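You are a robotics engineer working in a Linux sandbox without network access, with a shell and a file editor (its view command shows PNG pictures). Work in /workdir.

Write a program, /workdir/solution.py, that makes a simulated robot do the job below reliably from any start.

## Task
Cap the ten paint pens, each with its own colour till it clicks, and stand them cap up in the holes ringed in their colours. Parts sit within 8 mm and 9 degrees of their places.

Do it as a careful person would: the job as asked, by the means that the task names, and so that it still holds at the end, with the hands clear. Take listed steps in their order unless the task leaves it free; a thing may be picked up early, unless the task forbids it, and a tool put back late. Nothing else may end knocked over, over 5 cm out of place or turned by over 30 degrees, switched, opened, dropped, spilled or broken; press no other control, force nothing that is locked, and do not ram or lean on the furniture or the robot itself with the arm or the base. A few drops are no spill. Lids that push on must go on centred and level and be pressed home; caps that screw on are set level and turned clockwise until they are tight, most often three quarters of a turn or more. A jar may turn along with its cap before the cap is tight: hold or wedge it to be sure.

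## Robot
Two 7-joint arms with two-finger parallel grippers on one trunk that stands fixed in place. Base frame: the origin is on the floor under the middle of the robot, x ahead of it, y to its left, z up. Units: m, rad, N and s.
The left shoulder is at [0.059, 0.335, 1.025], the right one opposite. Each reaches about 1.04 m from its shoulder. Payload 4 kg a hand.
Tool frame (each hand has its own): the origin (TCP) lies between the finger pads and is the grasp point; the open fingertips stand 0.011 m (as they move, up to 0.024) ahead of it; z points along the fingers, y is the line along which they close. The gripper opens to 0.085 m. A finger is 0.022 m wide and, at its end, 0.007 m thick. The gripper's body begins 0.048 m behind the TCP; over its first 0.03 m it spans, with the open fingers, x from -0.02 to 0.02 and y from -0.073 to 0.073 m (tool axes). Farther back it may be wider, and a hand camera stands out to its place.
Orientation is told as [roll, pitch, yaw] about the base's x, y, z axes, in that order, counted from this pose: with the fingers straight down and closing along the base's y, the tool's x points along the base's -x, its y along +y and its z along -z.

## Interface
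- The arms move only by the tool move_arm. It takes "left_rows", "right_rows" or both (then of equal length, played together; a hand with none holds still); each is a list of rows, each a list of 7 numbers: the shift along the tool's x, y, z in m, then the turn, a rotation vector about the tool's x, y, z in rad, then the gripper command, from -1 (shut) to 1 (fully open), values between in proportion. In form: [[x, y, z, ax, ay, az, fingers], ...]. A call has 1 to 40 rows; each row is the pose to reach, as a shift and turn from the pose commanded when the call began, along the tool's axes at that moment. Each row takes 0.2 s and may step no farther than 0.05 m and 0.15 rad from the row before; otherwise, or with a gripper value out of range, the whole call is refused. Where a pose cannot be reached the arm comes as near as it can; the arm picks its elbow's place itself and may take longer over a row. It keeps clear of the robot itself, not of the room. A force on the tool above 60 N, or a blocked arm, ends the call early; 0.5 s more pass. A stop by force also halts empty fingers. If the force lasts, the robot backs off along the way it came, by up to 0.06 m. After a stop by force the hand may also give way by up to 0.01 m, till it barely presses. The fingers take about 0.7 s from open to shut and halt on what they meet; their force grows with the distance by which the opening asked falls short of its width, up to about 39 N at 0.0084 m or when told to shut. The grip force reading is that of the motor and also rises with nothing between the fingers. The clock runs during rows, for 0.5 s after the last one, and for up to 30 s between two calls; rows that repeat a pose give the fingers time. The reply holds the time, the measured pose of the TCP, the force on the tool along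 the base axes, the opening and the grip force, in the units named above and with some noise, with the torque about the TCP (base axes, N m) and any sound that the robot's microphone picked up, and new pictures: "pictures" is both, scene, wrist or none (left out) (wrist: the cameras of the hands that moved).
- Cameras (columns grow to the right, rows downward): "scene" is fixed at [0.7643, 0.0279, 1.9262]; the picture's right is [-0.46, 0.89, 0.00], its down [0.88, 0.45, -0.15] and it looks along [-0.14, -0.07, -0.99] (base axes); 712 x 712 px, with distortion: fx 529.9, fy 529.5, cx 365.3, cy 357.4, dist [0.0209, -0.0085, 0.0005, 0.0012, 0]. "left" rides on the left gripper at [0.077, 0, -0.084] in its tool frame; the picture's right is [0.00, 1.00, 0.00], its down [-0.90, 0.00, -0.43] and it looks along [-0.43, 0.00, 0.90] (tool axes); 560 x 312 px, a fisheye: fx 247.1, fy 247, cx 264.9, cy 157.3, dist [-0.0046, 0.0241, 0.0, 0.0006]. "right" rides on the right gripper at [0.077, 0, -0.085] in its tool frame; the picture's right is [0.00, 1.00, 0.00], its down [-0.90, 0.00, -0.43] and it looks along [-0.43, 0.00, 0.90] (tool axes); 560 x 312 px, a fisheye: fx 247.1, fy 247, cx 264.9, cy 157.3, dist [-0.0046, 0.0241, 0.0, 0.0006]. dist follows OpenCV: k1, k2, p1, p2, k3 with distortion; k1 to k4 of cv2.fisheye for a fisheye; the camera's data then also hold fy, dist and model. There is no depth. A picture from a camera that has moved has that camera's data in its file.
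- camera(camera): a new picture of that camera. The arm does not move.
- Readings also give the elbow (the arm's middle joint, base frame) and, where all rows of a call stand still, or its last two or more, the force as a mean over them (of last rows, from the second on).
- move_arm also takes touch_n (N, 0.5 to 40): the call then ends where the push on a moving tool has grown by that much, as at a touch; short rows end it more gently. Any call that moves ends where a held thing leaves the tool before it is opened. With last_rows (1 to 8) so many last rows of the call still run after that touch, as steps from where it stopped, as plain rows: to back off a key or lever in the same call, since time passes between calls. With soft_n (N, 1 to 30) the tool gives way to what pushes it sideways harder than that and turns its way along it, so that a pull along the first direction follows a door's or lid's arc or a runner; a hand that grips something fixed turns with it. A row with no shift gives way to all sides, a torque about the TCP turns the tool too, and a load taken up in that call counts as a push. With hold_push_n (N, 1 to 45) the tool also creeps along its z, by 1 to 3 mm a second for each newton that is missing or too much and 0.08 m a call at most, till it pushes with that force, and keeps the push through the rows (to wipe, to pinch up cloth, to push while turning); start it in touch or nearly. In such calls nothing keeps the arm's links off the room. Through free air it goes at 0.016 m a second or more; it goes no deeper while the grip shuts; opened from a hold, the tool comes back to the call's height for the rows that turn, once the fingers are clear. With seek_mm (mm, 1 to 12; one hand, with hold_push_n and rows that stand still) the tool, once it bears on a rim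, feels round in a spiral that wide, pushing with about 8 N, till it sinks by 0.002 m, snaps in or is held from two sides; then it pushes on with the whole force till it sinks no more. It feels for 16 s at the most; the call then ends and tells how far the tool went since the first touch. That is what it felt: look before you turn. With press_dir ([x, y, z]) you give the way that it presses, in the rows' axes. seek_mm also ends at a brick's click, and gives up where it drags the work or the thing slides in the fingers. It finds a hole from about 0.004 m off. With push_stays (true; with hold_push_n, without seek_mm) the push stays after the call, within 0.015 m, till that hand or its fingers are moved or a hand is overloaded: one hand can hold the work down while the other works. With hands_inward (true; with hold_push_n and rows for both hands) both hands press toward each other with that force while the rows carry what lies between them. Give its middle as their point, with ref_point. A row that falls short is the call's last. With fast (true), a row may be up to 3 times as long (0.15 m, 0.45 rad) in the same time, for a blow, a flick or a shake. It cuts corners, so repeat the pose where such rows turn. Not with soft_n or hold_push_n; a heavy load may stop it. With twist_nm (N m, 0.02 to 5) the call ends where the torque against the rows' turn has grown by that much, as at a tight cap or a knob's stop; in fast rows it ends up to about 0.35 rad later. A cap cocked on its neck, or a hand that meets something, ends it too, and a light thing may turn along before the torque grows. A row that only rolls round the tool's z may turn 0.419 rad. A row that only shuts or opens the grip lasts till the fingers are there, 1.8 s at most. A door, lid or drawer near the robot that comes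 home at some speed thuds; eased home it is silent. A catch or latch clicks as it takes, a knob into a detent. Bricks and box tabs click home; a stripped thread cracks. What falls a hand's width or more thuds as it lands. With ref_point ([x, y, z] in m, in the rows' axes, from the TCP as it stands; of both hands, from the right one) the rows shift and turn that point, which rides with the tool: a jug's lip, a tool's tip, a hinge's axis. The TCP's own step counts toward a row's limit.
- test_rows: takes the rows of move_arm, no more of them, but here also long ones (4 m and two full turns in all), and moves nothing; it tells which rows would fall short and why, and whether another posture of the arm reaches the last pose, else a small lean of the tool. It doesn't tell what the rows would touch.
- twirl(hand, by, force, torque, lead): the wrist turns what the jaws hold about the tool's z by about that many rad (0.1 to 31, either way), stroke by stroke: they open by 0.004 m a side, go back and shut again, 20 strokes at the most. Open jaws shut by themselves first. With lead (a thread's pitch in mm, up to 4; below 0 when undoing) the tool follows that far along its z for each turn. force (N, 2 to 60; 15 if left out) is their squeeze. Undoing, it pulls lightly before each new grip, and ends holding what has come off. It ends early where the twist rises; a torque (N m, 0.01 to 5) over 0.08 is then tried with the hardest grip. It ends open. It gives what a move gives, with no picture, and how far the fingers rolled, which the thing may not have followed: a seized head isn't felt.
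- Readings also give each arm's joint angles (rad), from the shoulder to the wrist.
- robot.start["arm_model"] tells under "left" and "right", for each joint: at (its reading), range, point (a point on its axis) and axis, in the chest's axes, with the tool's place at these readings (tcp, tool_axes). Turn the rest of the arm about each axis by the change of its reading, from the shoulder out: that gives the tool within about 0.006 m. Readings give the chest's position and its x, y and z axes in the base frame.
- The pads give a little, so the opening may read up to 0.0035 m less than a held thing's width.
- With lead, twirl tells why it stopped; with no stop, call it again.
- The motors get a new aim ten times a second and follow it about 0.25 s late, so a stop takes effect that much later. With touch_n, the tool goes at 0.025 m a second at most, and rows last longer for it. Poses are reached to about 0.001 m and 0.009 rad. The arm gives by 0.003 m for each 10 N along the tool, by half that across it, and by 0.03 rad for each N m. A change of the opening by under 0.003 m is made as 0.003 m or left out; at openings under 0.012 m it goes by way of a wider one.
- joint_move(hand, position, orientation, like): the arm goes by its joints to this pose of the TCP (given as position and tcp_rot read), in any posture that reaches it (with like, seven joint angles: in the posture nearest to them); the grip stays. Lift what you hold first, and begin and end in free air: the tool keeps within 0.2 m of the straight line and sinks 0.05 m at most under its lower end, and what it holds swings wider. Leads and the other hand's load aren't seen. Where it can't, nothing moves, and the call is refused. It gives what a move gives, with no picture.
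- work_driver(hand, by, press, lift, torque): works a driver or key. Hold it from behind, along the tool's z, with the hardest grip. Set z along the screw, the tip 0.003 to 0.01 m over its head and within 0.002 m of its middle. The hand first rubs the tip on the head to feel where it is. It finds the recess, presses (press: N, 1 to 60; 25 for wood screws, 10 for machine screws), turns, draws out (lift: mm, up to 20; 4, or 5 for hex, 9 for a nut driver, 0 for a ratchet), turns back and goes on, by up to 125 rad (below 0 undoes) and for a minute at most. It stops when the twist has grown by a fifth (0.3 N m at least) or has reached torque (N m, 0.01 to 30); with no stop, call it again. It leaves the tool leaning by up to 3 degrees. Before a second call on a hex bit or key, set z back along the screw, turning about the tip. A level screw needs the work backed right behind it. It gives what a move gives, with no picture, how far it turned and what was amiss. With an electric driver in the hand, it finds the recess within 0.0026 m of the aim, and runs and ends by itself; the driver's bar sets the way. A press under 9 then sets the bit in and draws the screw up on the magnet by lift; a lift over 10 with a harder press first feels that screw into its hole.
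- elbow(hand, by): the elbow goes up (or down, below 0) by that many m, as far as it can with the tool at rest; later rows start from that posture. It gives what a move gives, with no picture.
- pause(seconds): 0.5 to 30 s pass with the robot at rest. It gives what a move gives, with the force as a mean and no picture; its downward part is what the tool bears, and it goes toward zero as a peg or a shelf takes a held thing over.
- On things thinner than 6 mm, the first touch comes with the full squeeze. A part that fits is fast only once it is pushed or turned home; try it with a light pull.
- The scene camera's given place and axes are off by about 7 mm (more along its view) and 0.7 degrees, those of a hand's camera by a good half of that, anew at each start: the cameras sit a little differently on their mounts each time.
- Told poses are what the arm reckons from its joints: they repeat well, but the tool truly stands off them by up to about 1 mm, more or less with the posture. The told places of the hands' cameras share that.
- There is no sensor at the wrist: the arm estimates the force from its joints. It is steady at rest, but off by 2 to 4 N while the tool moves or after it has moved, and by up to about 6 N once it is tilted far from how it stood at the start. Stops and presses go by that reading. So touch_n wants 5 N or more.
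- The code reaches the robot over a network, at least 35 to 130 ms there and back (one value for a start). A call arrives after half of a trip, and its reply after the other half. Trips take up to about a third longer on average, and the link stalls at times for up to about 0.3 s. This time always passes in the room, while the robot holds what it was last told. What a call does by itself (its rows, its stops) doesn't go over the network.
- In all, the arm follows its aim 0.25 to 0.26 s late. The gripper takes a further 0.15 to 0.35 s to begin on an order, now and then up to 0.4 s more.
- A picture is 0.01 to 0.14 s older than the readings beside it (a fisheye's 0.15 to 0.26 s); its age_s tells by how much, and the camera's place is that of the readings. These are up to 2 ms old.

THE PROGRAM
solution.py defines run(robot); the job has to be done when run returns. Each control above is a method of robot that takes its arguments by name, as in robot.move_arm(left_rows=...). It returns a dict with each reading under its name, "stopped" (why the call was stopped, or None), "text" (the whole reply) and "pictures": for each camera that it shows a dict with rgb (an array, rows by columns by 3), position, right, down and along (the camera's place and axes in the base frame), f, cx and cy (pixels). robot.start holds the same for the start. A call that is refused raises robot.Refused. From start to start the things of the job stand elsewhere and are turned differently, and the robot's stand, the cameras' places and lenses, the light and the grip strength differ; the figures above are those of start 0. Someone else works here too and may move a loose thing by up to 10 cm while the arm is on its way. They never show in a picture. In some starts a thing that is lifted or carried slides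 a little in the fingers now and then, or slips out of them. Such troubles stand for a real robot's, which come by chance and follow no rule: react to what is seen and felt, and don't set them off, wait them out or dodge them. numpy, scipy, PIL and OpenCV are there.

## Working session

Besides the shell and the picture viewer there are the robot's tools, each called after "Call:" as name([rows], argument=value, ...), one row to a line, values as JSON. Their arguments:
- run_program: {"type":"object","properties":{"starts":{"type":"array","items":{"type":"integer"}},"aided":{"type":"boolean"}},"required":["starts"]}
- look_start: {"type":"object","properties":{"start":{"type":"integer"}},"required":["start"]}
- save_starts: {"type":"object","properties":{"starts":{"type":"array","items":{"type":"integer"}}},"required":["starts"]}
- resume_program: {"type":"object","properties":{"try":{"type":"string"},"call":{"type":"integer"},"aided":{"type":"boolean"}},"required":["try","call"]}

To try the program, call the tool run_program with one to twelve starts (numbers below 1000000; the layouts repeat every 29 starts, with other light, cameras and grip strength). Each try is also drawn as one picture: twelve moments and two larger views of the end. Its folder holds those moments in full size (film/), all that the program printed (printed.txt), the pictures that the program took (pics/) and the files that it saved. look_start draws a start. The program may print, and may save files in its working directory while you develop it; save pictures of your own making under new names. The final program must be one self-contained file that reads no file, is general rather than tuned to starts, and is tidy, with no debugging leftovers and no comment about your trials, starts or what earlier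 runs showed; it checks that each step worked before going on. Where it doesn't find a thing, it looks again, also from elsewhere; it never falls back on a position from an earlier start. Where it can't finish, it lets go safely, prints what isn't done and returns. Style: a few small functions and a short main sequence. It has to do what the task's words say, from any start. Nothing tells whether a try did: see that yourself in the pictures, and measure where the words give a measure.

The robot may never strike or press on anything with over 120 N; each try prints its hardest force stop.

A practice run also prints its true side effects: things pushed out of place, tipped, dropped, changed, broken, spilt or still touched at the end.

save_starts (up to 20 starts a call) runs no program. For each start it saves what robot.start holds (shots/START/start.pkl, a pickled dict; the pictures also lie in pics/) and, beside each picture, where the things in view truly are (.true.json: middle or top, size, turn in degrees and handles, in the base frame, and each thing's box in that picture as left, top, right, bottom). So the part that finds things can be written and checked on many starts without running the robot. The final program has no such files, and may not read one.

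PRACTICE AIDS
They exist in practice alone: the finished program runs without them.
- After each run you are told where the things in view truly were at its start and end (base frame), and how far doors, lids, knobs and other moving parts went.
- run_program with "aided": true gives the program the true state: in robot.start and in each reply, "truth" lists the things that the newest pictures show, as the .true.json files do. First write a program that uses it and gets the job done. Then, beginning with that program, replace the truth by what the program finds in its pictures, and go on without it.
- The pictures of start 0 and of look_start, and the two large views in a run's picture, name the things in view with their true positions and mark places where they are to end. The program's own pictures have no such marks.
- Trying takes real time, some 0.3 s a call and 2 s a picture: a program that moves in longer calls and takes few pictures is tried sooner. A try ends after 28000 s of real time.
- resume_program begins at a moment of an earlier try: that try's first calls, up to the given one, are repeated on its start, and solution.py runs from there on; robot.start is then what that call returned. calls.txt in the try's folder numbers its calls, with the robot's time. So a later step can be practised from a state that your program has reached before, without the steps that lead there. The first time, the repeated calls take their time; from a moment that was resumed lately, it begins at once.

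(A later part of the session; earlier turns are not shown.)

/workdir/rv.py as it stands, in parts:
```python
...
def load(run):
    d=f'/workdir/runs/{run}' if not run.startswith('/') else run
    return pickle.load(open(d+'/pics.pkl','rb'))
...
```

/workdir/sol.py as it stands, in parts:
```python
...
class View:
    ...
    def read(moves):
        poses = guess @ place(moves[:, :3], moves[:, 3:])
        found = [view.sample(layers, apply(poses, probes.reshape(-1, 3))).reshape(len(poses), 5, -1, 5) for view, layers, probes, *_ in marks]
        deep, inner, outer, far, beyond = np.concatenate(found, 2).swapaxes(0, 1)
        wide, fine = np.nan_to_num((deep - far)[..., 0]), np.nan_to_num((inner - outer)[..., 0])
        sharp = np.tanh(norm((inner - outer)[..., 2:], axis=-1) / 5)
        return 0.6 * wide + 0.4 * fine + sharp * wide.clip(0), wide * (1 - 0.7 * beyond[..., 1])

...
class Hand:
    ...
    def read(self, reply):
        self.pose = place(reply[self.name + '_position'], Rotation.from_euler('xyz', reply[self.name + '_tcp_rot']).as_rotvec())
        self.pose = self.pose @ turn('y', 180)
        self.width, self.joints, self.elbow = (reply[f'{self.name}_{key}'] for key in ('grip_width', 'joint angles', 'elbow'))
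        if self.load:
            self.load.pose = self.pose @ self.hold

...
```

```bash
cd /workdir; for s in 0 2 3 4 8 9 10 12; do echo "== $s: unwind $(grep -c UNWIND runs/013_start$s/log.txt) jm ok $(grep -c JOINT_MOVE runs/013_start$s/log.txt) short $(grep -c SHORT runs/013_start$s/log.txt) elbow $(grep -c ELBOW runs/013_start$s/log.txt)"; done; grep -m1 -B14 -A14 "UNWIND" runs/013_start0/log.txt | cut -c1-330
```

```text
== 0: unwind 102 jm ok 102 short 408 elbow 9
== 2: unwind 341 jm ok 8 short 1366 elbow 10
== 3: unwind 138 jm ok 64 short 552 elbow 22
== 4: unwind 185 jm ok 178 short 740 elbow 15
== 8: unwind 124 jm ok 4 short 496 elbow 18
== 9: unwind 103 jm ok 99 short 412 elbow 12
== 10: unwind 199 jm ok 0 short 796 elbow 5
== 12: unwind 185 jm ok 9 short 740 elbow 11
 1328  467.7 c307 p83   meet cost 1.3 roll 270 [ 62.9  21.9 177.7] pen [ 716.    -5.4 1031.3  160.4  -29.9]
 1336  471.6 c308 p83    mv 7    l* p[622.7  31.  995.6] w16.4 F[ 2.  -0.2  0.2] q[ 0.2  1.4 -0.4  0.8  0.2]
 1342  474.4 c309 p83    mv 2 {'touch_n': 9} stopped in row 2 (left hand): the force on the tool changed by as much as was asked; the commanded pose now lies on the row's line, as far along as the tool got  l* p[ 657.6   18.5 1017.5] w16.4 F[ 1.9  0.2 -0.3] q[ 0.2  1.2 -0.4  0.9  0.2] r p[ 728.4  -31.2 1046.9] w15.2 F[3.2 1.1 4.
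 1348  476.6 c310 p83    mv 8    l* p[ 660.2   17.7 1018. ] w16.4 F[ 3.4 -1.5 -2.5] q[ 0.2  1.2 -0.3  0.9  0.2]
 1352  478.2 c311 p83    mv 1 {'touch_n': 9} stopped in row 1 (left hand): the force on the tool changed by as much as was asked; the commanded pose now lies on the row's line, as far along as the tool got  l* p[ 665.4   14.4 1021.6] w16.4 F[ 0.7 -1.5 -1.2] q[ 0.2  1.1 -0.3  1.   0.2] r p[ 732.5  -34.8 1049.4] w15.2 F[2.6 1.7 5.
 1359  480.8 c312 p83    mv 10   snap l* p[ 667.2   15.2 1022.4] w16.4 F[ 3.9 -1.5 -3.5] q[ 0.2  1.1 -0.3  1.   0.2]
 1359  480.8 c312 p83   pushed None end -9.5
 1364  482.4 c313 p83    mv 1    l* p[ 667.3   15.1 1022.3] w32.4 F[ 2.2  0.6 -0.3] q[ 0.2  1.1 -0.3  1.   0.2]
 1367  483.6 c314 p83    mv 3    l* p[ 645.1   37.1 1086.7] w32.4 F[ 1.   0.8 -0.1] q[ 0.2  1.1 -0.3  1.1  0.1]
 1367  483.6 c314 p83 HAND_OVER right 
 1371  483.6 c315 p83   SHORT right hand would fall short: row 24, 25, 26, 27, 28, 29, 30, 31, 32 (row 24: joint 7 at its end (1 is at the shoulder); short by 0.001 m and 2.217 rad; another posture of the arm reaches the last pose)
 1375  483.6 c316 p83   SHORT right hand would fall short: row 26, 27, 28, 29, 30, 31, 32, 33, 34, 35, 36 (row 26: joint 7 at its end (1 is at the shoulder); short by 0.0 m and 2.234 rad; another posture of the arm reaches the last pose)
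 1380  483.6 c317 p83   SHORT right hand would fall short: row 27, 28, 29, 30, 31, 32, 33, 34, 35, 36, 37, 38 (row 27: joint 7 at its end (1 is at the shoulder); short by 0.0 m and 2.234 rad; another posture of the arm reaches the last pose)
 1384  483.6 c318 p83   SHORT right hand would fall short: row 15, 16, 17, 18, 19, 20, 21 (row 15: joint 7 at its end (1 is at the shoulder); short by 0.001 m and 2.094 rad; another posture of the arm reaches the last pose)
 1384  483.6 c318 p83 UNWIND
 1388  485.8 c319 p83    mv 6    l* p[ 644.6  156.7 1100. ] w44.4 F[ 1.4  1.  -1.2] q[ 0.2  1.2 -0.4  1.1  0.4] r* p[ 732.4 -155.5 1099.8] w14.8 F[2.8 0.7 3.4] q[ 0.4  0.6 -1.5  1.8 -2.6]
 1393  488.3 c320 p83    mv JOINT_MOVE left  [-0.1  0.6  0.   0.8 -0.   1.7  0.1]
 1394  488.3 c320 p83 SETBACK a move was refused: it found no way there; nothing moved
 1394  488.3 c320 p83 FINISH_PEN yellow
 1394  488.3 c320 p83 HAND_OVER right 
 1398  488.3 c321 p83   SHORT right hand would fall short: row 24, 25, 26, 27, 28, 29, 30, 31, 32 (row 24: joint 7 at its end (1 is at the shoulder); short by 0.002 m and 2.234 rad; another posture of the arm reaches the last pose)
 1401  488.3 c322 p83   SHORT right hand would fall short: row 26, 27, 28, 29, 30, 31, 32, 33, 34, 35, 36 (row 26: joint 7 at its end (1 is at the shoulder); short by 0.001 m and 2.251 rad; another posture of the arm reaches the last pose)
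 1405  488.3 c323 p83   SHORT right hand would fall short: row 27, 28, 29, 30, 31, 32, 33, 34, 35, 36, 37, 38 (row 27: joint 7 at its end (1 is at the shoulder); short by 0.002 m and 2.251 rad; another posture of the arm reaches the last pose)
 1410  488.3 c324 p83   SHORT right hand would fall short: row 3, 4, 5, 6, 15, 16, 17, 18, 19, 20, 21 (row 3: joint 4 at its end (1 is at the shoulder); short by 0.061 m and 0.0 rad; another posture of the arm reaches the last pose)
 1410  488.3 c324 p83 UNWIND
 1414  490.5 c325 p83    mv 5    l* p[ 599.5  520.3 1120. ] w44.4 F[ 1.4 -0.2 -0.1] q[ 0.   0.6 -0.   1.8  0.3] r* p[ 731.8 -275.2 1100.7] w14.8 F[1.5 2.3 4. ] q[ 0.3  0.2 -1.5  2.  -2.7]
 1416  491.9 c326 p83    mv JOINT_MOVE left  [-0.1  0.6  0.   0.8 -0.   1.7  0.1]
 1417  491.9 c326 p83 SETBACK a move was refused: it found no way there; nothing moved
 1417  491.9 c326 p83 FINISH_PEN yellow
```

```bash
cd /workdir && cat runs/013_start*/log.txt | grep SHORT | sed 's/.*SHORT//; s/[0-9.]\+/N/g' | sort | uniq -c | sort -rn | head -30
```

```text
    152  left hand would fall short: row N, N, N, N, N, N, N (row N: joint N, N at its end (N is at the shoulder); short by N m and N rad; another posture of the arm reaches the last pose)
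    147  right hand would fall short: row N, N, N, N, N, N, N, N, N, N, N, N, N, N, N, N (row N: joint N at its end (N is at the shoulder); short by N m and N rad; another posture of the arm reaches the last pose)
    131  left hand would fall short: row N, N, N, N, N, N, N, N, N, N, N, N, N, N, N, N, N, N, N, N, N, N, N, N, N, N, N, N, N, N, N, N, N, N, N, N, N, N, N (row N: joint N at its end (N is at the shoulder); 
    119  right hand would fall short: row N, N, N, N, N, N, N, N, N, N, N, N, N, N, N, N, N (row N: joint N at its end (N is at the shoulder); short by N m and N rad; another posture of the arm reaches the last pose)
    109  right hand would fall short: row N, N, N, N, N, N, N, N (row N: joint N at its end (N is at the shoulder); short by N m and N rad; another posture of the arm reaches the last pose)
    108  right hand would fall short: row N, N, N, N, N, N, N, N, N, N, N, N, N, N, N, N, N, N, N, N, N, N, N, N, N, N, N, N, N, N, N, N, N, N, N, N, N, N, N (row N: joint N at its end (N is at the shoulder);
    108  right hand would fall short: row N, N, N, N (row N: joint N at its end (N is at the shoulder); short by N m and N rad; another posture of the arm reaches the last pose)
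    104  right hand would fall short: row N, N, N, N, N, N, N, N, N, N, N, N, N, N, N (row N: joint N at its end (N is at the shoulder); short by N m and N rad; another posture of the arm reaches the last pose)
     99  left hand would fall short: row N, N, N, N, N, N, N, N, N, N, N, N, N, N, N, N, N, N, N, N (row N: joint N at its end (N is at the shoulder); short by N m and N rad; another posture of the arm reaches the last p
     94  right hand would fall short: row N, N, N, N, N, N, N, N, N, N, N, N, N, N, N, N, N, N, N, N (row N: joint N at its end (N is at the shoulder); short by N m and N rad; another posture of the arm reaches the last p
     91  right hand would fall short: row N, N, N, N, N, N, N, N, N, N, N, N, N, N, N, N, N, N, N, N, N, N, N, N, N, N, N, N, N, N, N, N, N, N, N, N, N, N (row N: joint N at its end (N is at the shoulder); sho
     88  right hand would fall short: row N, N (row N: joint N at its end (N is at the shoulder); short by N m and N rad; another posture of the arm reaches the last pose)
     87  right hand would fall short: row N, N, N (row N: joint N at its end (N is at the shoulder); short by N m and N rad; another posture of the arm reaches the last pose)
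     87  left hand would fall short: row N, N, N, N, N, N, N, N, N, N, N, N, N, N, N, N, N, N, N, N (row N: joint N at its end (N is at the shoulder); short by N m and N rad; another posture of the arm reaches the last po
     86  left hand would fall short: row N (row N: joint N at its end (N is at the shoulder); short by N m and N rad; another posture of the arm reaches the last pose)
     85  left hand would fall short: row N, N, N, N, N, N, N, N, N, N, N, N, N, N, N, N, N, N, N, N, N (row N: joint N at its end (N is at the shoulder); short by N m and N rad; another posture of the arm reaches the las
     85  left hand would fall short: row N, N, N, N, N (row N: joint N at its end (N is at the shoulder); short by N m and N rad; another posture of the arm reaches the last pose) | right hand would fall short: row N, N, N, N, N, N, N,
     84  left hand would fall short: row N, N, N, N, N (row N: joint N at its end (N is at the shoulder); short by N m and N rad; another posture of the arm reaches the last pose)
     82  left hand would fall short: row N, N, N, N, N (row N: joint N at its end (N is at the shoulder); short by N m and N rad; another posture of the arm reaches the last pose) | right hand would fall short: row N, N, N, N, N, N, N, 
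     78  left hand would fall short: row N, N, N, N, N, N, N, N, N, N, N, N, N, N, N (row N: joint N at its end (N is at the shoulder); short by N m and N rad; another posture of the arm reaches the last pose) | right hand would
     75  left hand would fall short: row N, N, N, N, N, N, N, N, N, N, N, N, N (row N: joint N at its end (N is at the shoulder); short by N m and N rad; another posture of the arm reaches the last pose) | right hand would fall 
     74  right hand would fall short: row N, N, N, N, N, N, N, N, N, N, N, N, N, N (row N: joint N at its end (N is at the shoulder); short by N m and N rad; another posture of the arm reaches the last pose)
     71  left hand would fall short: row N, N, N, N, N, N, N, N, N, N, N, N, N, N, N, N (row N: joint N at its end (N is at the shoulder); short by N m and N rad; another posture of the arm reaches the last pose) | right ha
     71  left hand would fall short: row N, N, N, N, N, N (row N: joint N, N at its end (N is at the shoulder); short by N m and N rad; another posture of the arm reaches the last pose)
     70  left hand would fall short: row N, N, N, N, N, N, N, N, N, N, N, N, N, N, N, N, N (row N: joint N at its end (N is at the shoulder); short by N m and N rad; another posture of the arm reaches the last pose) | right 
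     65  left hand would fall short: row N, N, N, N, N, N (row N: joint N at its end (N is at the shoulder); short by N m and N rad; another posture of the arm reaches the last pose)
     60  left hand would fall short: row N, N, N, N, N (row N: joint N at its end (N is at the shoulder); short by N m and N rad; no clear posture reaches the last pose from here)
     59  left hand would fall short: row N, N, N, N, N, N, N, N, N, N, N, N, N, N, N, N, N, N, N, N, N (row N: joint N at its end (N is at the shoulder); short by N m and N rad; another posture of the arm reaches the last
     57  right hand would fall short: row N (row N: joint N at its end (N is at the shoulder); short by N m and N rad; another posture of the arm reaches the last pose)
     56  right hand would fall short: row N, N, N, N, N (row N: joint N at its end (N is at the shoulder); short by N m and N rad; another posture of the arm reaches the last pose)
```

```bash
cd /workdir && cat kin.py | head -80; python3 - <<'E'
import pickle
s=pickle.load(open('/workdir/shots/0/start.pkl','rb'))
for k,v in s['arm_model'].items():
    print(k); 
    for a,b in (v.items() if isinstance(v,dict) else [(0,v)]): print('  ',a,b)
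E
```

```text
def unit(v): return np.asarray(v,float)/np.linalg.norm(v)
def turn(axis,a): return Rot.from_rotvec(np.asarray(axis,float)*a).as_matrix()
def frame(p,R):
    T=np.eye(4);T[:3,:3]=R;T[:3,3]=p;return T
REST=np.array([0,.7,0,1.3,0,1.1,0])
class Arm:
    def __init__(s,m,chest):
        s.at,s.range,s.point,s.axis=(np.array(m[k]) for k in('at','range','point','axis'))
        s.point=s.point+chest; s.tcp=np.array(m['tcp'])+chest; s.axes=np.array(m['tool_axes']).T
        s.axis/=np.linalg.norm(s.axis,axis=1)[:,None]
    def fk(s,q):
        R=np.eye(3);t=np.zeros(3);P=[];A=[]
        for Ri,p,a in zip(Rot.from_rotvec(s.axis*(q-s.at)[:,None]).as_matrix(),s.point,s.axis):
            P.append(R@p+t);A.append(R@a)
            t=t+R@(p-Ri@p);R=R@Ri
        p=R@s.tcp+t
        return p,R@s.axes,np.vstack([np.cross(A,p-np.array(P)).T,np.array(A).T]),np.array(P)
    def ik(s,p,R):
        q=REST.copy()
        for i in range(60):
            tp,tR,J,_=s.fk(q)
            e=np.r_[p-tp,Rot.from_matrix(R@tR.T).as_rotvec()]
            pull=-(q-REST)*[0.1,0,0.3,0,0.05,0,0]; pull[6]=-np.sign(q[6])*max(0,abs(q[6])-2.4)
            Ji=J.T@np.linalg.inv(J@J.T+1e-4*np.eye(6))
            dq=Ji@e+(pull-Ji@(J@pull))*(i<50)
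            if i==0: q[6]+=e[3:]@J[3:,6]
            else: q+=dq*min(1,0.5/np.abs(dq).max())
            q[6]=(q[6]+np.pi)%(2*np.pi)-np.pi
        return q,np.linalg.norm(e)
def along(c,a,y):
    a=unit(a);y=unit(y-a*(a@y));return frame(c,np.c_[a,y,np.cross(a,y)])
left
   at [-0.16895, 0.5215, -0.78732, 1.38597, 0.36774, 1.38282, 2.52322]
   range [[-3.05433, 3.05433], [-2.19911, 2.19911], [-3.05433, 3.05433], [0.03491, 2.53073], [-3.05433, 3.05433], [-2.04204, 2.04204], [-3.05433, 3.05433]]
   point [[0.06, 0.33, -0.1284], [0.0591, 0.3353, 0.0], [0.1613, 0.3592, 0.1824], [0.2616, 0.3717, 0.3671], [0.4252, 0.2478, 0.3305], [0.5099, 0.1873, 0.3108], [0.5099, 0.1871, 0.1433]]
   axis [[0.0, 0.0, -1.0], [-0.1681, 0.9858, 0.0], [0.4911, 0.0838, 0.8671], [0.4869, 0.799, -0.353], [0.8003, -0.57, -0.1863], [0.5802, 0.8145, 0.0002], [0.0007, -0.0002, -1.0]]
   slides [False, False, False, False, False, False, False]
   tcp [0.51, 0.1871, 0.0013]
   tool_axes [[-1.0, 0.0006, -0.0007], [0.0006, 1.0, -0.0002], [0.0007, -0.0002, -1.0]]
right
   at [-0.09564, 0.53774, -0.74718, 1.31825, 0.35867, 1.42105, 2.50629]
   range [[-3.05433, 3.05433], [-2.19911, 2.19911], [-3.05433, 3.05433], [0.03491, 2.53073], [-3.05433, 3.05433], [-2.04204, 2.04204], [-3.05433, 3.05433]]
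   point [[0.06, -0.33, -0.1284], [0.0595, -0.3354, 0.0], [0.1661, -0.352, 0.1807], [0.2702, -0.3573, 0.3636], [0.4331, -0.2304, 0.3347], [0.5175, -0.1684, 0.3189], [0.5173, -0.1681, 0.1515]]
   axis [[0.0, 0.0, 1.0], [0.0955, 0.9954, 0.0], [-0.5099, 0.0489, -0.8589], [-0.5109, 0.786, 0.3481], [-0.7976, -0.5845, 0.1492], [-0.591, 0.8067, 0.001], [0.0006, -0.0008, 1.0]]
   slides [False, False, False, False, False, False, False]
   tcp [0.5172, -0.168, 0.0094]
   tool_axes [[-1.0, 0.003, 0.0006], [0.003, 1.0, 0.0008], [-0.0006, 0.0008, -1.0]]
```

```bash
cd /workdir && cat > firstshort.py <<'E'
import re,sys
run=sys.argv[1]
L=open(f'runs/{run}/log.txt').read().split('\n')
# episodes: SHORT lines preceded by a non-setback context
last=-100; n=0
for i,l in enumerate(L):
    if 'SHORT' in l:
        if i-last>14:
            n+=1
            ctx=[x for x in L[max(0,i-60):i] if re.search(r' p\d+ [A-Z_]{4,}',x)][-1:]
            mv=[x for x in L[max(0,i-8):i] if ' mv ' in x][-1:]
            print(run,i,re.sub(r' +',' ',ctx[0])[:50] if ctx else '', '|', re.sub(r' +',' ',re.sub(r'F\[[^]]*\]|stopped.*got','',mv[0]))[20:] if mv else '')
            j=i
            while 'SHORT' in L[j]:
                print('     ',re.sub(r'row (\d+, )+|\(1 is at the shoulder\)|would fall short|of the arm reaches the last pose','',L[j].split('SHORT')[1])); j+=1
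            print('     ->',re.sub(r' +',' ',L[j])[:80])
        last=i
E
for s in 0 2 3 4; do python3 firstshort.py 013_start$s | head -40; done
```

```text
013_start0 352  1367 483.6 c314 p83 HAND_OVER right  |  mv 3 l* p[ 645.1 37.1 1086.7] w32.4 q[ 0.2 1.1 -0.3 1.1 0.1]
       right hand : 32 (row 24: joint 7 at its end ; short by 0.001 m and 2.217 rad; another posture )
       right hand : 36 (row 26: joint 7 at its end ; short by 0.0 m and 2.234 rad; another posture )
       right hand : 38 (row 27: joint 7 at its end ; short by 0.0 m and 2.234 rad; another posture )
       right hand : 21 (row 15: joint 7 at its end ; short by 0.001 m and 2.094 rad; another posture )
     ->  1384 483.6 c318 p83 UNWIND
013_start2 2  0 0.0 c0 p0 SURVEY | W right [-0.3 0.3 -0.9 1.5 0.2 1.4 2.6]
       right hand : row 24 (row 24: joint 6, 7 at its end ; short by 0.001 m and 2.059 rad; another posture )
       right hand : 29 (row 26: joint 6, 7 at its end ; short by 0.01 m and 2.286 rad; another posture )
       right hand : 31 (row 27: joint 6, 7 at its end ; short by 0.015 m and 2.461 rad; another posture )
       right hand : 35 (row 29: joint 6, 7 at its end ; short by 0.016 m and 2.74 rad; another posture )
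     ->  21 1.9 c5 p0 UNWIND
013_start2 185  851 273.9 c152 p35 HAND_OVER right  | mv ELBOW right [ 0.1 0.8 0.4 1.3 -0.3 1.1 0.3]
       left hand : row 24 (row 24: joint 4, 6 at its end ; short by 0.009 m and 5.184 rad; another posture )
       left hand : row 29 (row 29: joint 6 at its end ; short by 0.01 m and 5.463 rad; another posture )
       left hand : row 30 (row 30: joint 6 at its end ; short by 0.011 m and 5.62 rad; another posture )
       left hand : row 32 (row 32: joint 6 at its end ; short by 0.011 m and 5.917 rad; another posture )
     ->  869 275.5 c157 p35 UNWIND
013_start2 1464  4371 672.0 c914 p40 PRESS_CAP right left |  mv 4 l* p[674.9 321.6 874.8] w16.3 q[ 0.3 0.9 -0.1 1.4 -1.2]
       right hand : row 24 (row 24: joint 4 at its end ; short by 0.016 m and 5.672 rad; another posture )
       right hand : row 29 (row 29: joint 4 at its end ; short by 0.016 m and 5.725 rad; another posture )
       right hand : row 30 (row 30: joint 4 at its end ; short by 0.016 m and 5.725 rad; another posture )
       right hand : row 32 (row 32: joint 4 at its end ; short by 0.016 m and 5.864 rad; another posture )
     ->  4393 672.0 c918 p40 UNWIND
013_start2 1490  4470 698.1 c934 p42 HAND_OVER right  |  mv 3 l* p[ 661.1 48. 1103. ] w31.9 q[-0.6 1.4 0.4 0.6 2. ]
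       left hand : 21 (row 13: joint 7 at its end ; short by 0.002 m and 1.623 rad; another posture )
       left hand : 22 (row 13: joint 7 at its end ; short by 0.001 m and 1.85 rad; another posture )
       left hand : 24 (row 14: joint 7 at its end ; short by 0.002 m and 1.99 rad; another posture )
     ->  4482 698.1 c937 p42 UNWIND
013_start2 1507  4546 723.5 c949 p44 STAND_PEN left |  mv 3 r* p[ 660.5 -54.4 1086.3] w32.3 q[-0.5 1.5 0.3 0.6 1.5]
       left hand : 31 (row 26: joint 7 at its end ; short by 0.002 m and 2.059 rad; another posture )
       left hand : 33 (row 27: joint 7 at its end ; short by 0.002 m and 1.955 rad; another posture )
       left hand : 37 (row 29: joint 7 at its end ; short by 0.002 m and 1.885 rad; another posture )
     ->  4561 723.5 c952 p44 UNWIND
013_start3 2  0 0.0 c0 p0 SURVEY | W left [-0.2 0.4 -0.6 1.5 0.2 1.3 2.8]
       right hand : row 24 (row 24: joint 6, 7 at its end ; short by 0.001 m and 1.78 rad; another posture )
       right hand : 29 (row 26: joint 6, 7 at its end ; short by 0.009 m and 2.077 rad; another posture )
       right hand : 31 (row 27: joint 6, 7 at its end ; short by 0.013 m and 2.304 rad; another posture )
       right hand : 35 (row 29: joint 6, 7 at its end ; short by 0.016 m and 2.635 rad; another posture )
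     ->  23 2.3 c5 p0 UNWIND
013_start3 76  424 129.4 c62 p17 HAND_OVER right  | v 3 l* p[ 572.7 21.8 1081.2] w31.6 q[ 0.4 1.6 -0.3 0.6 -0.4]
       right hand : 33 (row 24: joint 7 at its end ; short by 0.0 m and 1.902 rad; another posture )
       right hand : 37 (row 26: joint 7 at its end ; short by 0.0 m and 1.92 rad; another posture )
       right hand : 39 (row 27: joint 7 at its end ; short by 0.0 m and 1.868 rad; another posture )
       right hand : 22 (row 15: joint 7 at its end ; short by 0.001 m and 1.85 rad; another posture )
     ->  442 129.4 c66 p17 UNWIND
013_start3 338  1328 462.3 c280 p56 HAND_OVER left  |  mv 3 r* p[ 586.5 -45.7 1080.6] w32.0 q[-0.2 1.5 -0.4 0.8 0.1]
       left hand : 31 (row 23: joint 7 at its end ; short by 0.0 m and 2.286 rad; another posture )
       left hand : 35 (row 25: joint 7 at its end ; short by 0.001 m and 2.286 rad; another posture )
       left hand : 37 (row 26: joint 7 at its end ; short by 0.001 m and 2.234 rad; another posture )
       left hand : 21 (row 15: joint 7 at its end ; short by 0.001 m and 2.025 rad; another posture )
     ->  1343 462.3 c284 p56 UNWIND
013_start3 983  2881 670.7 c667 p61 HAND_OVER right  |  mv 3 l* p[ 563.4 21.5 1074.5] w31.6 q[ 0. 1.7 0. 0.5 -0.8]
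       right hand : 28 (row 24: joint 7 at its end ; short by 0.001 m and 1.99 rad; another posture )
       right hand : 32 (row 26: joint 7 at its end ; short by 0.001 m and 1.99 rad; another posture )
       right hand : 34 (row 27: joint 7 at its end ; short by 0.001 m and 1.937 rad; another posture )
       right hand : 38 (row 29: joint 7 at its end ; short by 0.001 m and 1.868 rad; another posture )
     ->  2892 670.7 c671 p61 UNWIND
013_start3 1108  3218 822.0 c768 p79 HAND_OVER right  |  mv 3 l* p[ 568.9 21.8 1077.7] w32.4 q[ 0.3 1.8 0. 0.4 -0.8]
       right hand : row 24 (row 24: joint 7 at its end ; short by 0.0 m and 1.484 rad; another posture )
       right hand : 27 (row 26: joint 7 at its end ; short by 0.001 m and 1.553 rad; another posture )
       right hand : 36 (row 27: joint 7 at its end ; short by 0.002 m and 1.553 rad; another posture )
       right hand : 22 (row 15: joint 7 at its end ; short by 0.001 m and 1.431 rad; another posture )
     ->  3237 822.0 c772 p79 UNWIND
013_start3 1369  4022 1188.8 c983 p128 HAND_OVER left  | 28 mv 3 r* p[ 583.9 -26.8 1086.3] w31.6 q[ 0.1 1.5 -0.4 0.8 -0.5]
       left hand : 31 (row 24: joint 7 at its end ; short by 0.001 m and 2.182 rad; another posture )
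       left hand : 35 (row 26: joint 7 at its end ; short by 0.001 m and 2.182 rad; another posture )
       left hand : 37 (row 27: joint 7 at its end ; short by 0.001 m and 2.112 rad; another posture )
       left hand : 21 (row 15: joint 7 at its end ; short by 0.001 m and 2.042 rad; another posture )
     ->  4032 1188.8 c987 p128 UNWIND
013_start3 1442  4196 1255.5 c1036 p133 HAND_OVER right  | 133 mv 3 l* p[ 574.6 45.8 1073.7] w31.6 q[-0.6 1.7 -0.3 0.5 -0. ]
       right hand : 31 (row 23: joint 7 at its end ; short by 0.001 m and 2.234 rad; another posture )
       right hand : 35 (row 25: joint 7 at its end ; short by 0.001 m and 2.234 rad; another posture )
       right hand : 37 (row 26: joint 7 at its end ; short by 0.001 m and 2.182 rad; another posture )
013_start4 2  1 0.0 c0 p0 SURVEY | W left [-0. 0.4 -0.4 1.4 0.2 1.3 2.7]
       right hand : row 24 (row 24: joint 6, 7 at its end ; short by 0.001 m and 1.937 rad; another posture )
       right hand : 29 (row 26: joint 6, 7 at its end ; short by 0.009 m and 2.182 rad; another posture )
       right hand : 31 (row 27: joint 6, 7 at its end ; short by 0.014 m and 2.391 rad; another posture )
       right hand : 35 (row 29: joint 6, 7 at its end ; short by 0.016 m and 2.688 rad; another posture )
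     ->  20 2.6 c5 p0 UNWIND
013_start4 122  608 190.5 c104 p28 HAND_OVER left  | mv 3 r* p[ 583.5 -40.8 1076.7] w32.4 q[-0. 1.7 -0.6 0.6 0.1]
       left hand : 31 (row 23: joint 7 at its end ; short by 0.001 m and 2.217 rad; another posture )
       left hand : 35 (row 25: joint 7 at its end ; short by 0.001 m and 2.217 rad; another posture )
       left hand : 37 (row 26: joint 7 at its end ; short by 0.001 m and 2.147 rad; another posture )
       left hand : 21 (row 15: joint 7 at its end ; short by 0.001 m and 1.937 rad; another posture )
     ->  626 190.5 c108 p28 UNWIND
013_start4 255  1046 329.0 c210 p46 HAND_OVER right  |  mv 3 l* p[ 584.3 41.8 1082.3] w32.4 q[-0.1 1.6 -0.2 0.6 0. ]
       right hand : 27 (row 24: joint 7 at its end ; short by 0.001 m and 2.129 rad; another posture )
       right hand : 31 (row 26: joint 7 at its end ; short by 0.001 m and 2.129 rad; another posture )
       right hand : 33 (row 27: joint 7 at its end ; short by 0.001 m and 2.094 rad; another posture )
       right hand : 37 (row 29: joint 6, 7 at its end ; short by 0.001 m and 2.059 rad; another posture )
     ->  1062 329.0 c214 p46 UNWIND
013_start4 1509  3862 895.6 c1045 p80 HAND_OVER left  | 0 mv 3 r* p[ 567.6 -21.8 1073.8] w32.0 q[ 0.7 1.8 -0.4 0.4 -0.4]
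       left hand : 28 (row 24: joint 7 at its end ; short by 0.001 m and 2.007 rad; another posture )
       left hand : 32 (row 26: joint 7 at its end ; short by 0.0 m and 1.99 rad; another posture )
       left hand : 34 (row 27: joint 7 at its end ; short by 0.001 m and 1.937 rad; another posture )
       left hand : 38 (row 29: joint 7 at its end ; short by 0.001 m and 1.885 rad; another posture )
     ->  3873 895.6 c1049 p80 UNWIND
013_start4 1582  4067 963.6 c1099 p85 HAND_OVER right  | 5 mv 3 l* p[ 583. 46.3 1073.8] w32.0 q[-0.5 1.7 -0.3 0.5 -0. ]
       right hand : 29 (row 24: joint 7 at its end ; short by 0.001 m and 2.199 rad; another posture )
       right hand : 33 (row 26: joint 7 at its end ; short by 0.001 m and 2.199 rad; another posture )
       right hand : 35 (row 27: joint 7 at its end ; short by 0.001 m and 2.147 rad; another posture )
       right hand : 39 (row 29: joint 6, 7 at its end ; short by 0.001 m and 2.094 rad; another posture )
     ->  4081 963.6 c1103 p85 UNWIND
```

```bash
cd /workdir && for s in 2 10 8; do head -22 runs/013_start$s/log.txt | grep -v SHORT | cut -c1-220; echo; done; for s in 0 2 3 4 8 9 10 12; do python3 firstshort.py 013_start$s; done | grep -B1 "hand :" | grep -A1 "^013" | grep -v "^--" | paste - - | grep -v "row 2[2-6]:" | cut -c1-260
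```

```text
    0    0.0 c0 p0 SURVEY
    2    1.9 c1 p0    mv ELBOW right  [-0.3  0.3 -0.9  1.5  0.2  1.4  2.6]
   21    1.9 c5 p0 UNWIND
   23    4.4 c6 p0    mv 6    l* p[ 483.7  366.9 1100.1] w30.0 F[ 0.1 -0.2  0.5] q[-0.6  1.4  0.2  1.5  3.1] r* p[ 414.1 -319.2 1100. ] w30.0 F[ 0.4  1.4 -0.2] q[-0.8  1.6  0.1  1.5  3. ]
   35   13.6 c7 p0    mv JOINT_MOVE left  [-0.1  0.6 -0.   0.8  0.   1.7  0.1]
   49   22.6 c8 p0    mv JOINT_MOVE right  [-0.1  0.6 -0.   0.8  0.   1.8  0.1]
   54   25.4 c10 p0    mv 8    l* p[465.7 380.4 994.8] w30.0 F[ 0.3 -1.1  0. ] q[-0.   2.  -0.1  0.7  0.2] r* p[ 466.7 -379.6  994.8] w30.0 F[ 0.2 -0.7  0.4] q[-0.1  2.  -0.1  0.7  0.2]
   68   28.5 c14 p2    mv 9    l* p[566.6 179.9 995.5] w30.0 F[-1.2  0.1  0.2] q[-0.1  1.7  0.2  0.8 -0.5] r* p[ 566.1 -179.2  995.2] w30.0 F[-1.4 -1.1  0.9] q[-0.1  1.7  0.2  0.8 -0.5]
   81   31.6 c18 p4    mv 9    l* p[676.5 360.5 993.9] w30.0 F[-0.8 -1.5  0.3] q[-0.1  1.4  0.1  0.9  0. ] r* p[ 675.6 -360.7  995.4] w30.0 F[-0.7  0.6 -0.7] q[-0.1  1.4  0.1  0.9 -0. ]
  105   40.1 c22 p6    mv 11    l* p[679.   70.4 905. ] w30.0 F[ 0.3 -0.8 -0.9] q[-0.4  1.4 -0.4  0.7 -0.1] r* p[677.3 -79.3 902.8] w30.0 F[-0.9  0.4 -1.2] q[-0.4  1.4 -0.4  0.7 -0.1]
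  117   44.4 c26 p8    mv 15    l* p[661.1 116.8 943.1] w30.0 F[ 0.5  0.2 -1.2] q[-0.9  1.4  0.   0.7  1.1] r* p[ 661.6 -123.3  943.5] w30.0 F[ 0.   0.4 -0.5] q[-0.9  1.4  0.   0.7  1.1]
  126   47.8 c29 p10    mv ELBOW left  [ 0.   0.7 -0.1  1.5 -0.9  0.9  1.7]
  129   50.1 c30 p10    mv ELBOW right  [-0.2  0.7 -0.3  1.5 -0.7  0.8  1.6]
  136   53.8 c32 p10    mv 15    l* p[678.1  71.2 904.9] w30.0 F[ 1.1 -1.1 -1.4] q[-0.4  1.4 -0.5  0.7  2.9] r* p[678.2 -79.2 904.6] w30.0 F[-0.6  0.2 -1.3] q[-0.6  1.4 -0.2  0.7  2.7]
  184   53.8 c34 p12   find  stand [705.2 -13.6 802.7 143.6  -0.6] match 0.85 err [-0.8 -0.6 -1.3]
  185   53.8 c34 p12   find  tray [674.9 244.2 760.   -0.2   0. ] match 0.83 err None
  187   53.8 c34 p12   find  tray [ 674.2 -345.4  760.    -0.1   -0. ] match 0.89 err None
  195   53.8 c34 p12   find red pen [673.  204.7 781.   -0.3   0. ] match 0.71 err [ 0.  -0.3  0. ]

    0    0.0 c0 p0 SURVEY
    9    7.0 c2 p0    mv 26    l* p[517.3 379.6 995.4] w29.9 F[-1.   0.6 -0.7] q[-0.   1.9 -0.1  0.7  0.2] r* p[ 517.6 -379.9  995. ] w30.2 F[ 0.5 -3.3  0.1] q[ 0.2  1.9 -0.1  0.7  0.2]
   22   10.0 c6 p2    mv 9    l* p[617.5 180.  994.5] w29.9 F[0.4 0.2 0.6] q[-0.   1.5  0.2  0.9 -0.4] r* p[ 617.9 -180.3  995.8] w30.2 F[ 0.  -0.7 -0.5] q[ 0.1  1.5  0.1  0.9 -0.3]
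   31   12.9 c10 p4    mv 9    l* p[728.1 360.  995.9] w29.9 F[0.3 0.1 0.6] q[-0.1  1.2  0.   1.   0. ] r* p[ 727.7 -360.1  994.4] w30.2 F[ 0.1 -2.5  1. ] q[ 0.1  1.2 -0.1  1.   0.1]
   52   20.9 c14 p6    mv 12    l* p[760.1 122.6 904.2] w29.9 F[ 0.6 -0.4 -0.5] q[-0.3  1.  -0.4  0.9 -0.1] r* p[760.4 -27.9 904.4] w30.2 F[-1.8 -3.   2.5] q[-0.2  0.9 -0.5  0.9 -0.2]
   66   25.0 c18 p8    mv 15    l* p[744.4 167.7 942.6] w29.9 F[ 1.6  0.4 -0.8] q[-0.7  1.1 -0.1  0.9  1.3] r* p[744.4 -71.5 943. ] w30.2 F[ 1.9 -3.3  0.9] q[-0.6  1.1 -0.3  0.8  1.2]
   75   27.8 c21 p10    mv ELBOW left  [-0.1  0.9 -0.1  1.1 -0.8  1.1  1.6]
   84   31.4 c23 p10    mv 15    l* p[760.4 123.2 904.1] w29.9 F[ 0.8 -0.2 -0.8] q[-0.3  1.  -0.4  1.   2.9] r* p[760.5 -27.7 904.9] w30.2 F[-0.2 -4.6  3.7] q[-0.8  0.9  0.2  0.9  2.4]
  102   31.4 c25 p12   find  stand [785.1  45.5 801.5 -93.9   0.1] match 0.79 err [ 0.1 -0.5 -0.5]
  103   31.4 c25 p12   find  tray [725.6 345.1 760.   -0.1  -0. ] match 0.93 err None
  104   31.4 c25 p12   find  tray [ 750.1 -247.4  760.     4.7   -0. ] match 0.88 err None
  107   31.4 c25 p12   find red pen [723.3 305.5 781.   -0.2  -0. ] match 0.73 err [ 0.3  0.5 -0. ]
  111   31.4 c25 p12   find orange pen [ 742.4 -174.2  781.     4.9   -0. ] match 0.66 err [ 0.4 -0.2 -0. ]
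  114   31.4 c25 p12   find yellow pen [722.9 373.1 781.    0.   -0. ] match 0.86 err [-0.1  0.1  0. ]
  119   31.4 c25 p12   find green pen [723.4 237.5 781.   -0.1   0. ] match 0.77 err [0.4 0.5 0. ]
  124   31.4 c25 p12   find teal pen [ 747.6 -241.4  781.     4.9    0. ] match 0.77 err [0.6 0.6 0. ]
  128   31.4 c25 p12   find blue pen [ 745.  -207.8  781.     4.8    0. ] match 0.75 err [ 1.   0.2 -0. ]
  132   31.4 c25 p12   find purple pen [723.3 339.4 781.   -0.    0. ] match 0.80 err [ 0.3  0.4 -0. ]
  136   31.4 c25 p12   find pink pen [ 739.7 -140.1  781.     4.7    0. ] match 0.73 err [ 0.7  0.9 -0. ]
  140   31.4 c25 p12   find brown pen [ 749.9 -275.2  781.     4.9    0. ] match 0.65 err [-0.1  0.8 -0. ]
  147   31.4 c25 p12   find black pen [723.1 271.6 781.   -0.2  -0. ] match 0.65 err [ 0.1  0.6 -0. ]
  150   31.4 c25 p12   find red cap [ 650.2 -286.6  768.5   95.8   -0. ] match 0.97 err [0.2 0.4 0.5]

    4    0.0 c0 p0 SURVEY
   25    0.0 c4 p0 UNWIND
   28    5.4 c5 p0    mv 5    l* p[ 423.7  297.1 1100.3] w30.4 F[ 0.8  0.8 -1.1] q[-0.6  1.5  0.1  1.5  3. ] r* p[ 445.2 -233.7 1101.1] w30.1 F[ 0.3 -0.4  2.4] q[-0.4  1.4  0.1  1.5  2.8]
   40   14.2 c6 p0    mv JOINT_MOVE left  [-0.1  0.6  0.   0.8 -0.   1.8  0.1]
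   51   22.6 c7 p0    mv JOINT_MOVE right  [-0.1  0.6  0.   0.8 -0.   1.7  0.1]
   57   25.3 c9 p0    mv 9    l* p[415.7 380.  994.5] w30.4 F[ 0.2 -0.4 -0.6] q[ 0.   2.1 -0.1  0.7  0.3] r* p[ 414.7 -379.7  995.5] w30.1 F[ 2.  -1.2  2.3] q[ 0.   2.1 -0.1  0.7  0.3]
   68   28.2 c13 p2    mv 9    l* p[515.5 179.2 995. ] w30.4 F[ 0.9  0.2 -0.4] q[-0.2  1.8  0.3  0.8 -0.6] r* p[ 516.2 -179.8  994.6] w30.1 F[-0.2 -1.7  1.2] q[-0.2  1.8  0.3  0.8 -0.6]
   78   31.1 c17 p4    mv 9    l* p[625.7 360.5 994.9] w30.4 F[ 0.6 -0.1  0.4] q[-0.2  1.5  0.1  0.8 -0. ] r* p[ 626.2 -359.5  994.8] w30.1 F[0.5 0.3 0.8] q[-0.2  1.6  0.1  0.8 -0. ]
  111   39.9 c21 p6    mv 12    l* p[599.1  10.6 903.7] w30.4 F[ 0.7  1.1 -1.7] q[-0.5  1.6 -0.4  0.5 -0.2] r* p[ 596.4 -140.4  904.5] w30.1 F[ 0.9 -1.4  1.4] q[-0.6  1.7 -0.4  0.6  0. ]
  119   41.8 c24 p8    mv ELBOW right  [-0.2  0.6 -0.3  1.7 -0.7  0.7  0.3]
  124   45.4 c26 p8    mv 15    l* p[580.9  55.2 943.6] w30.4 F[-0.1  0.5 -2.7] q[-1.   1.7  0.1  0.4  0.9] r* p[ 581.1 -184.1  942.4] w30.1 F[ 1.6 -0.2  2.9] q[-0.7  1.7 -0.4  0.6  1.6]
  134   48.7 c29 p10    mv ELBOW left  [-0.1  0.6 -0.4  1.7 -0.8  0.6  1.7]
  136   50.5 c30 p10    mv ELBOW right  [-0.2  0.6 -0.2  1.8 -0.9  0.8  1.9]
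  142   54.2 c32 p10    mv 15    l* p[597.6  11.1 904.6] w30.4 F[ 0.6  2.1 -0.4] q[-0.6  1.6 -0.3  0.4  2.6] r* p[ 597.7 -139.8  904.4] w30.1 F[ 1.9 -0.9  2.3] q[-0.6  1.7 -0.4  0.6  2.9]
  188   54.2 c34 p12   find  stand [628.8 -65.3 801.6  19.8  -0.1] match 0.81 err [ 0.8 -0.3 -0.4]
  190   54.2 c34 p12   find  tray [625.8 294.9 760.    0.1   0. ] match 0.80 err None
  192   54.2 c34 p12   find  tray [ 625.8 -295.   760.    -0.2   -0. ] match 0.84 err None
  202   54.2 c34 p12   find red pen [623.6 255.8 781.   -0.2  -0. ] match 0.71 err [0.6 0.8 0. ]

013_start2 1490  4470 698.1 c934 p42 HAND_OVER right  |  mv 3 l* p[ 661.1 48. 1103. ] w31.9 q[-0.6 1.4 0.4 0.6 2. ]	       left hand : 21 (row 13: joint 7 at its end ; short by 0.002 m and 1.623 rad; another posture )
```

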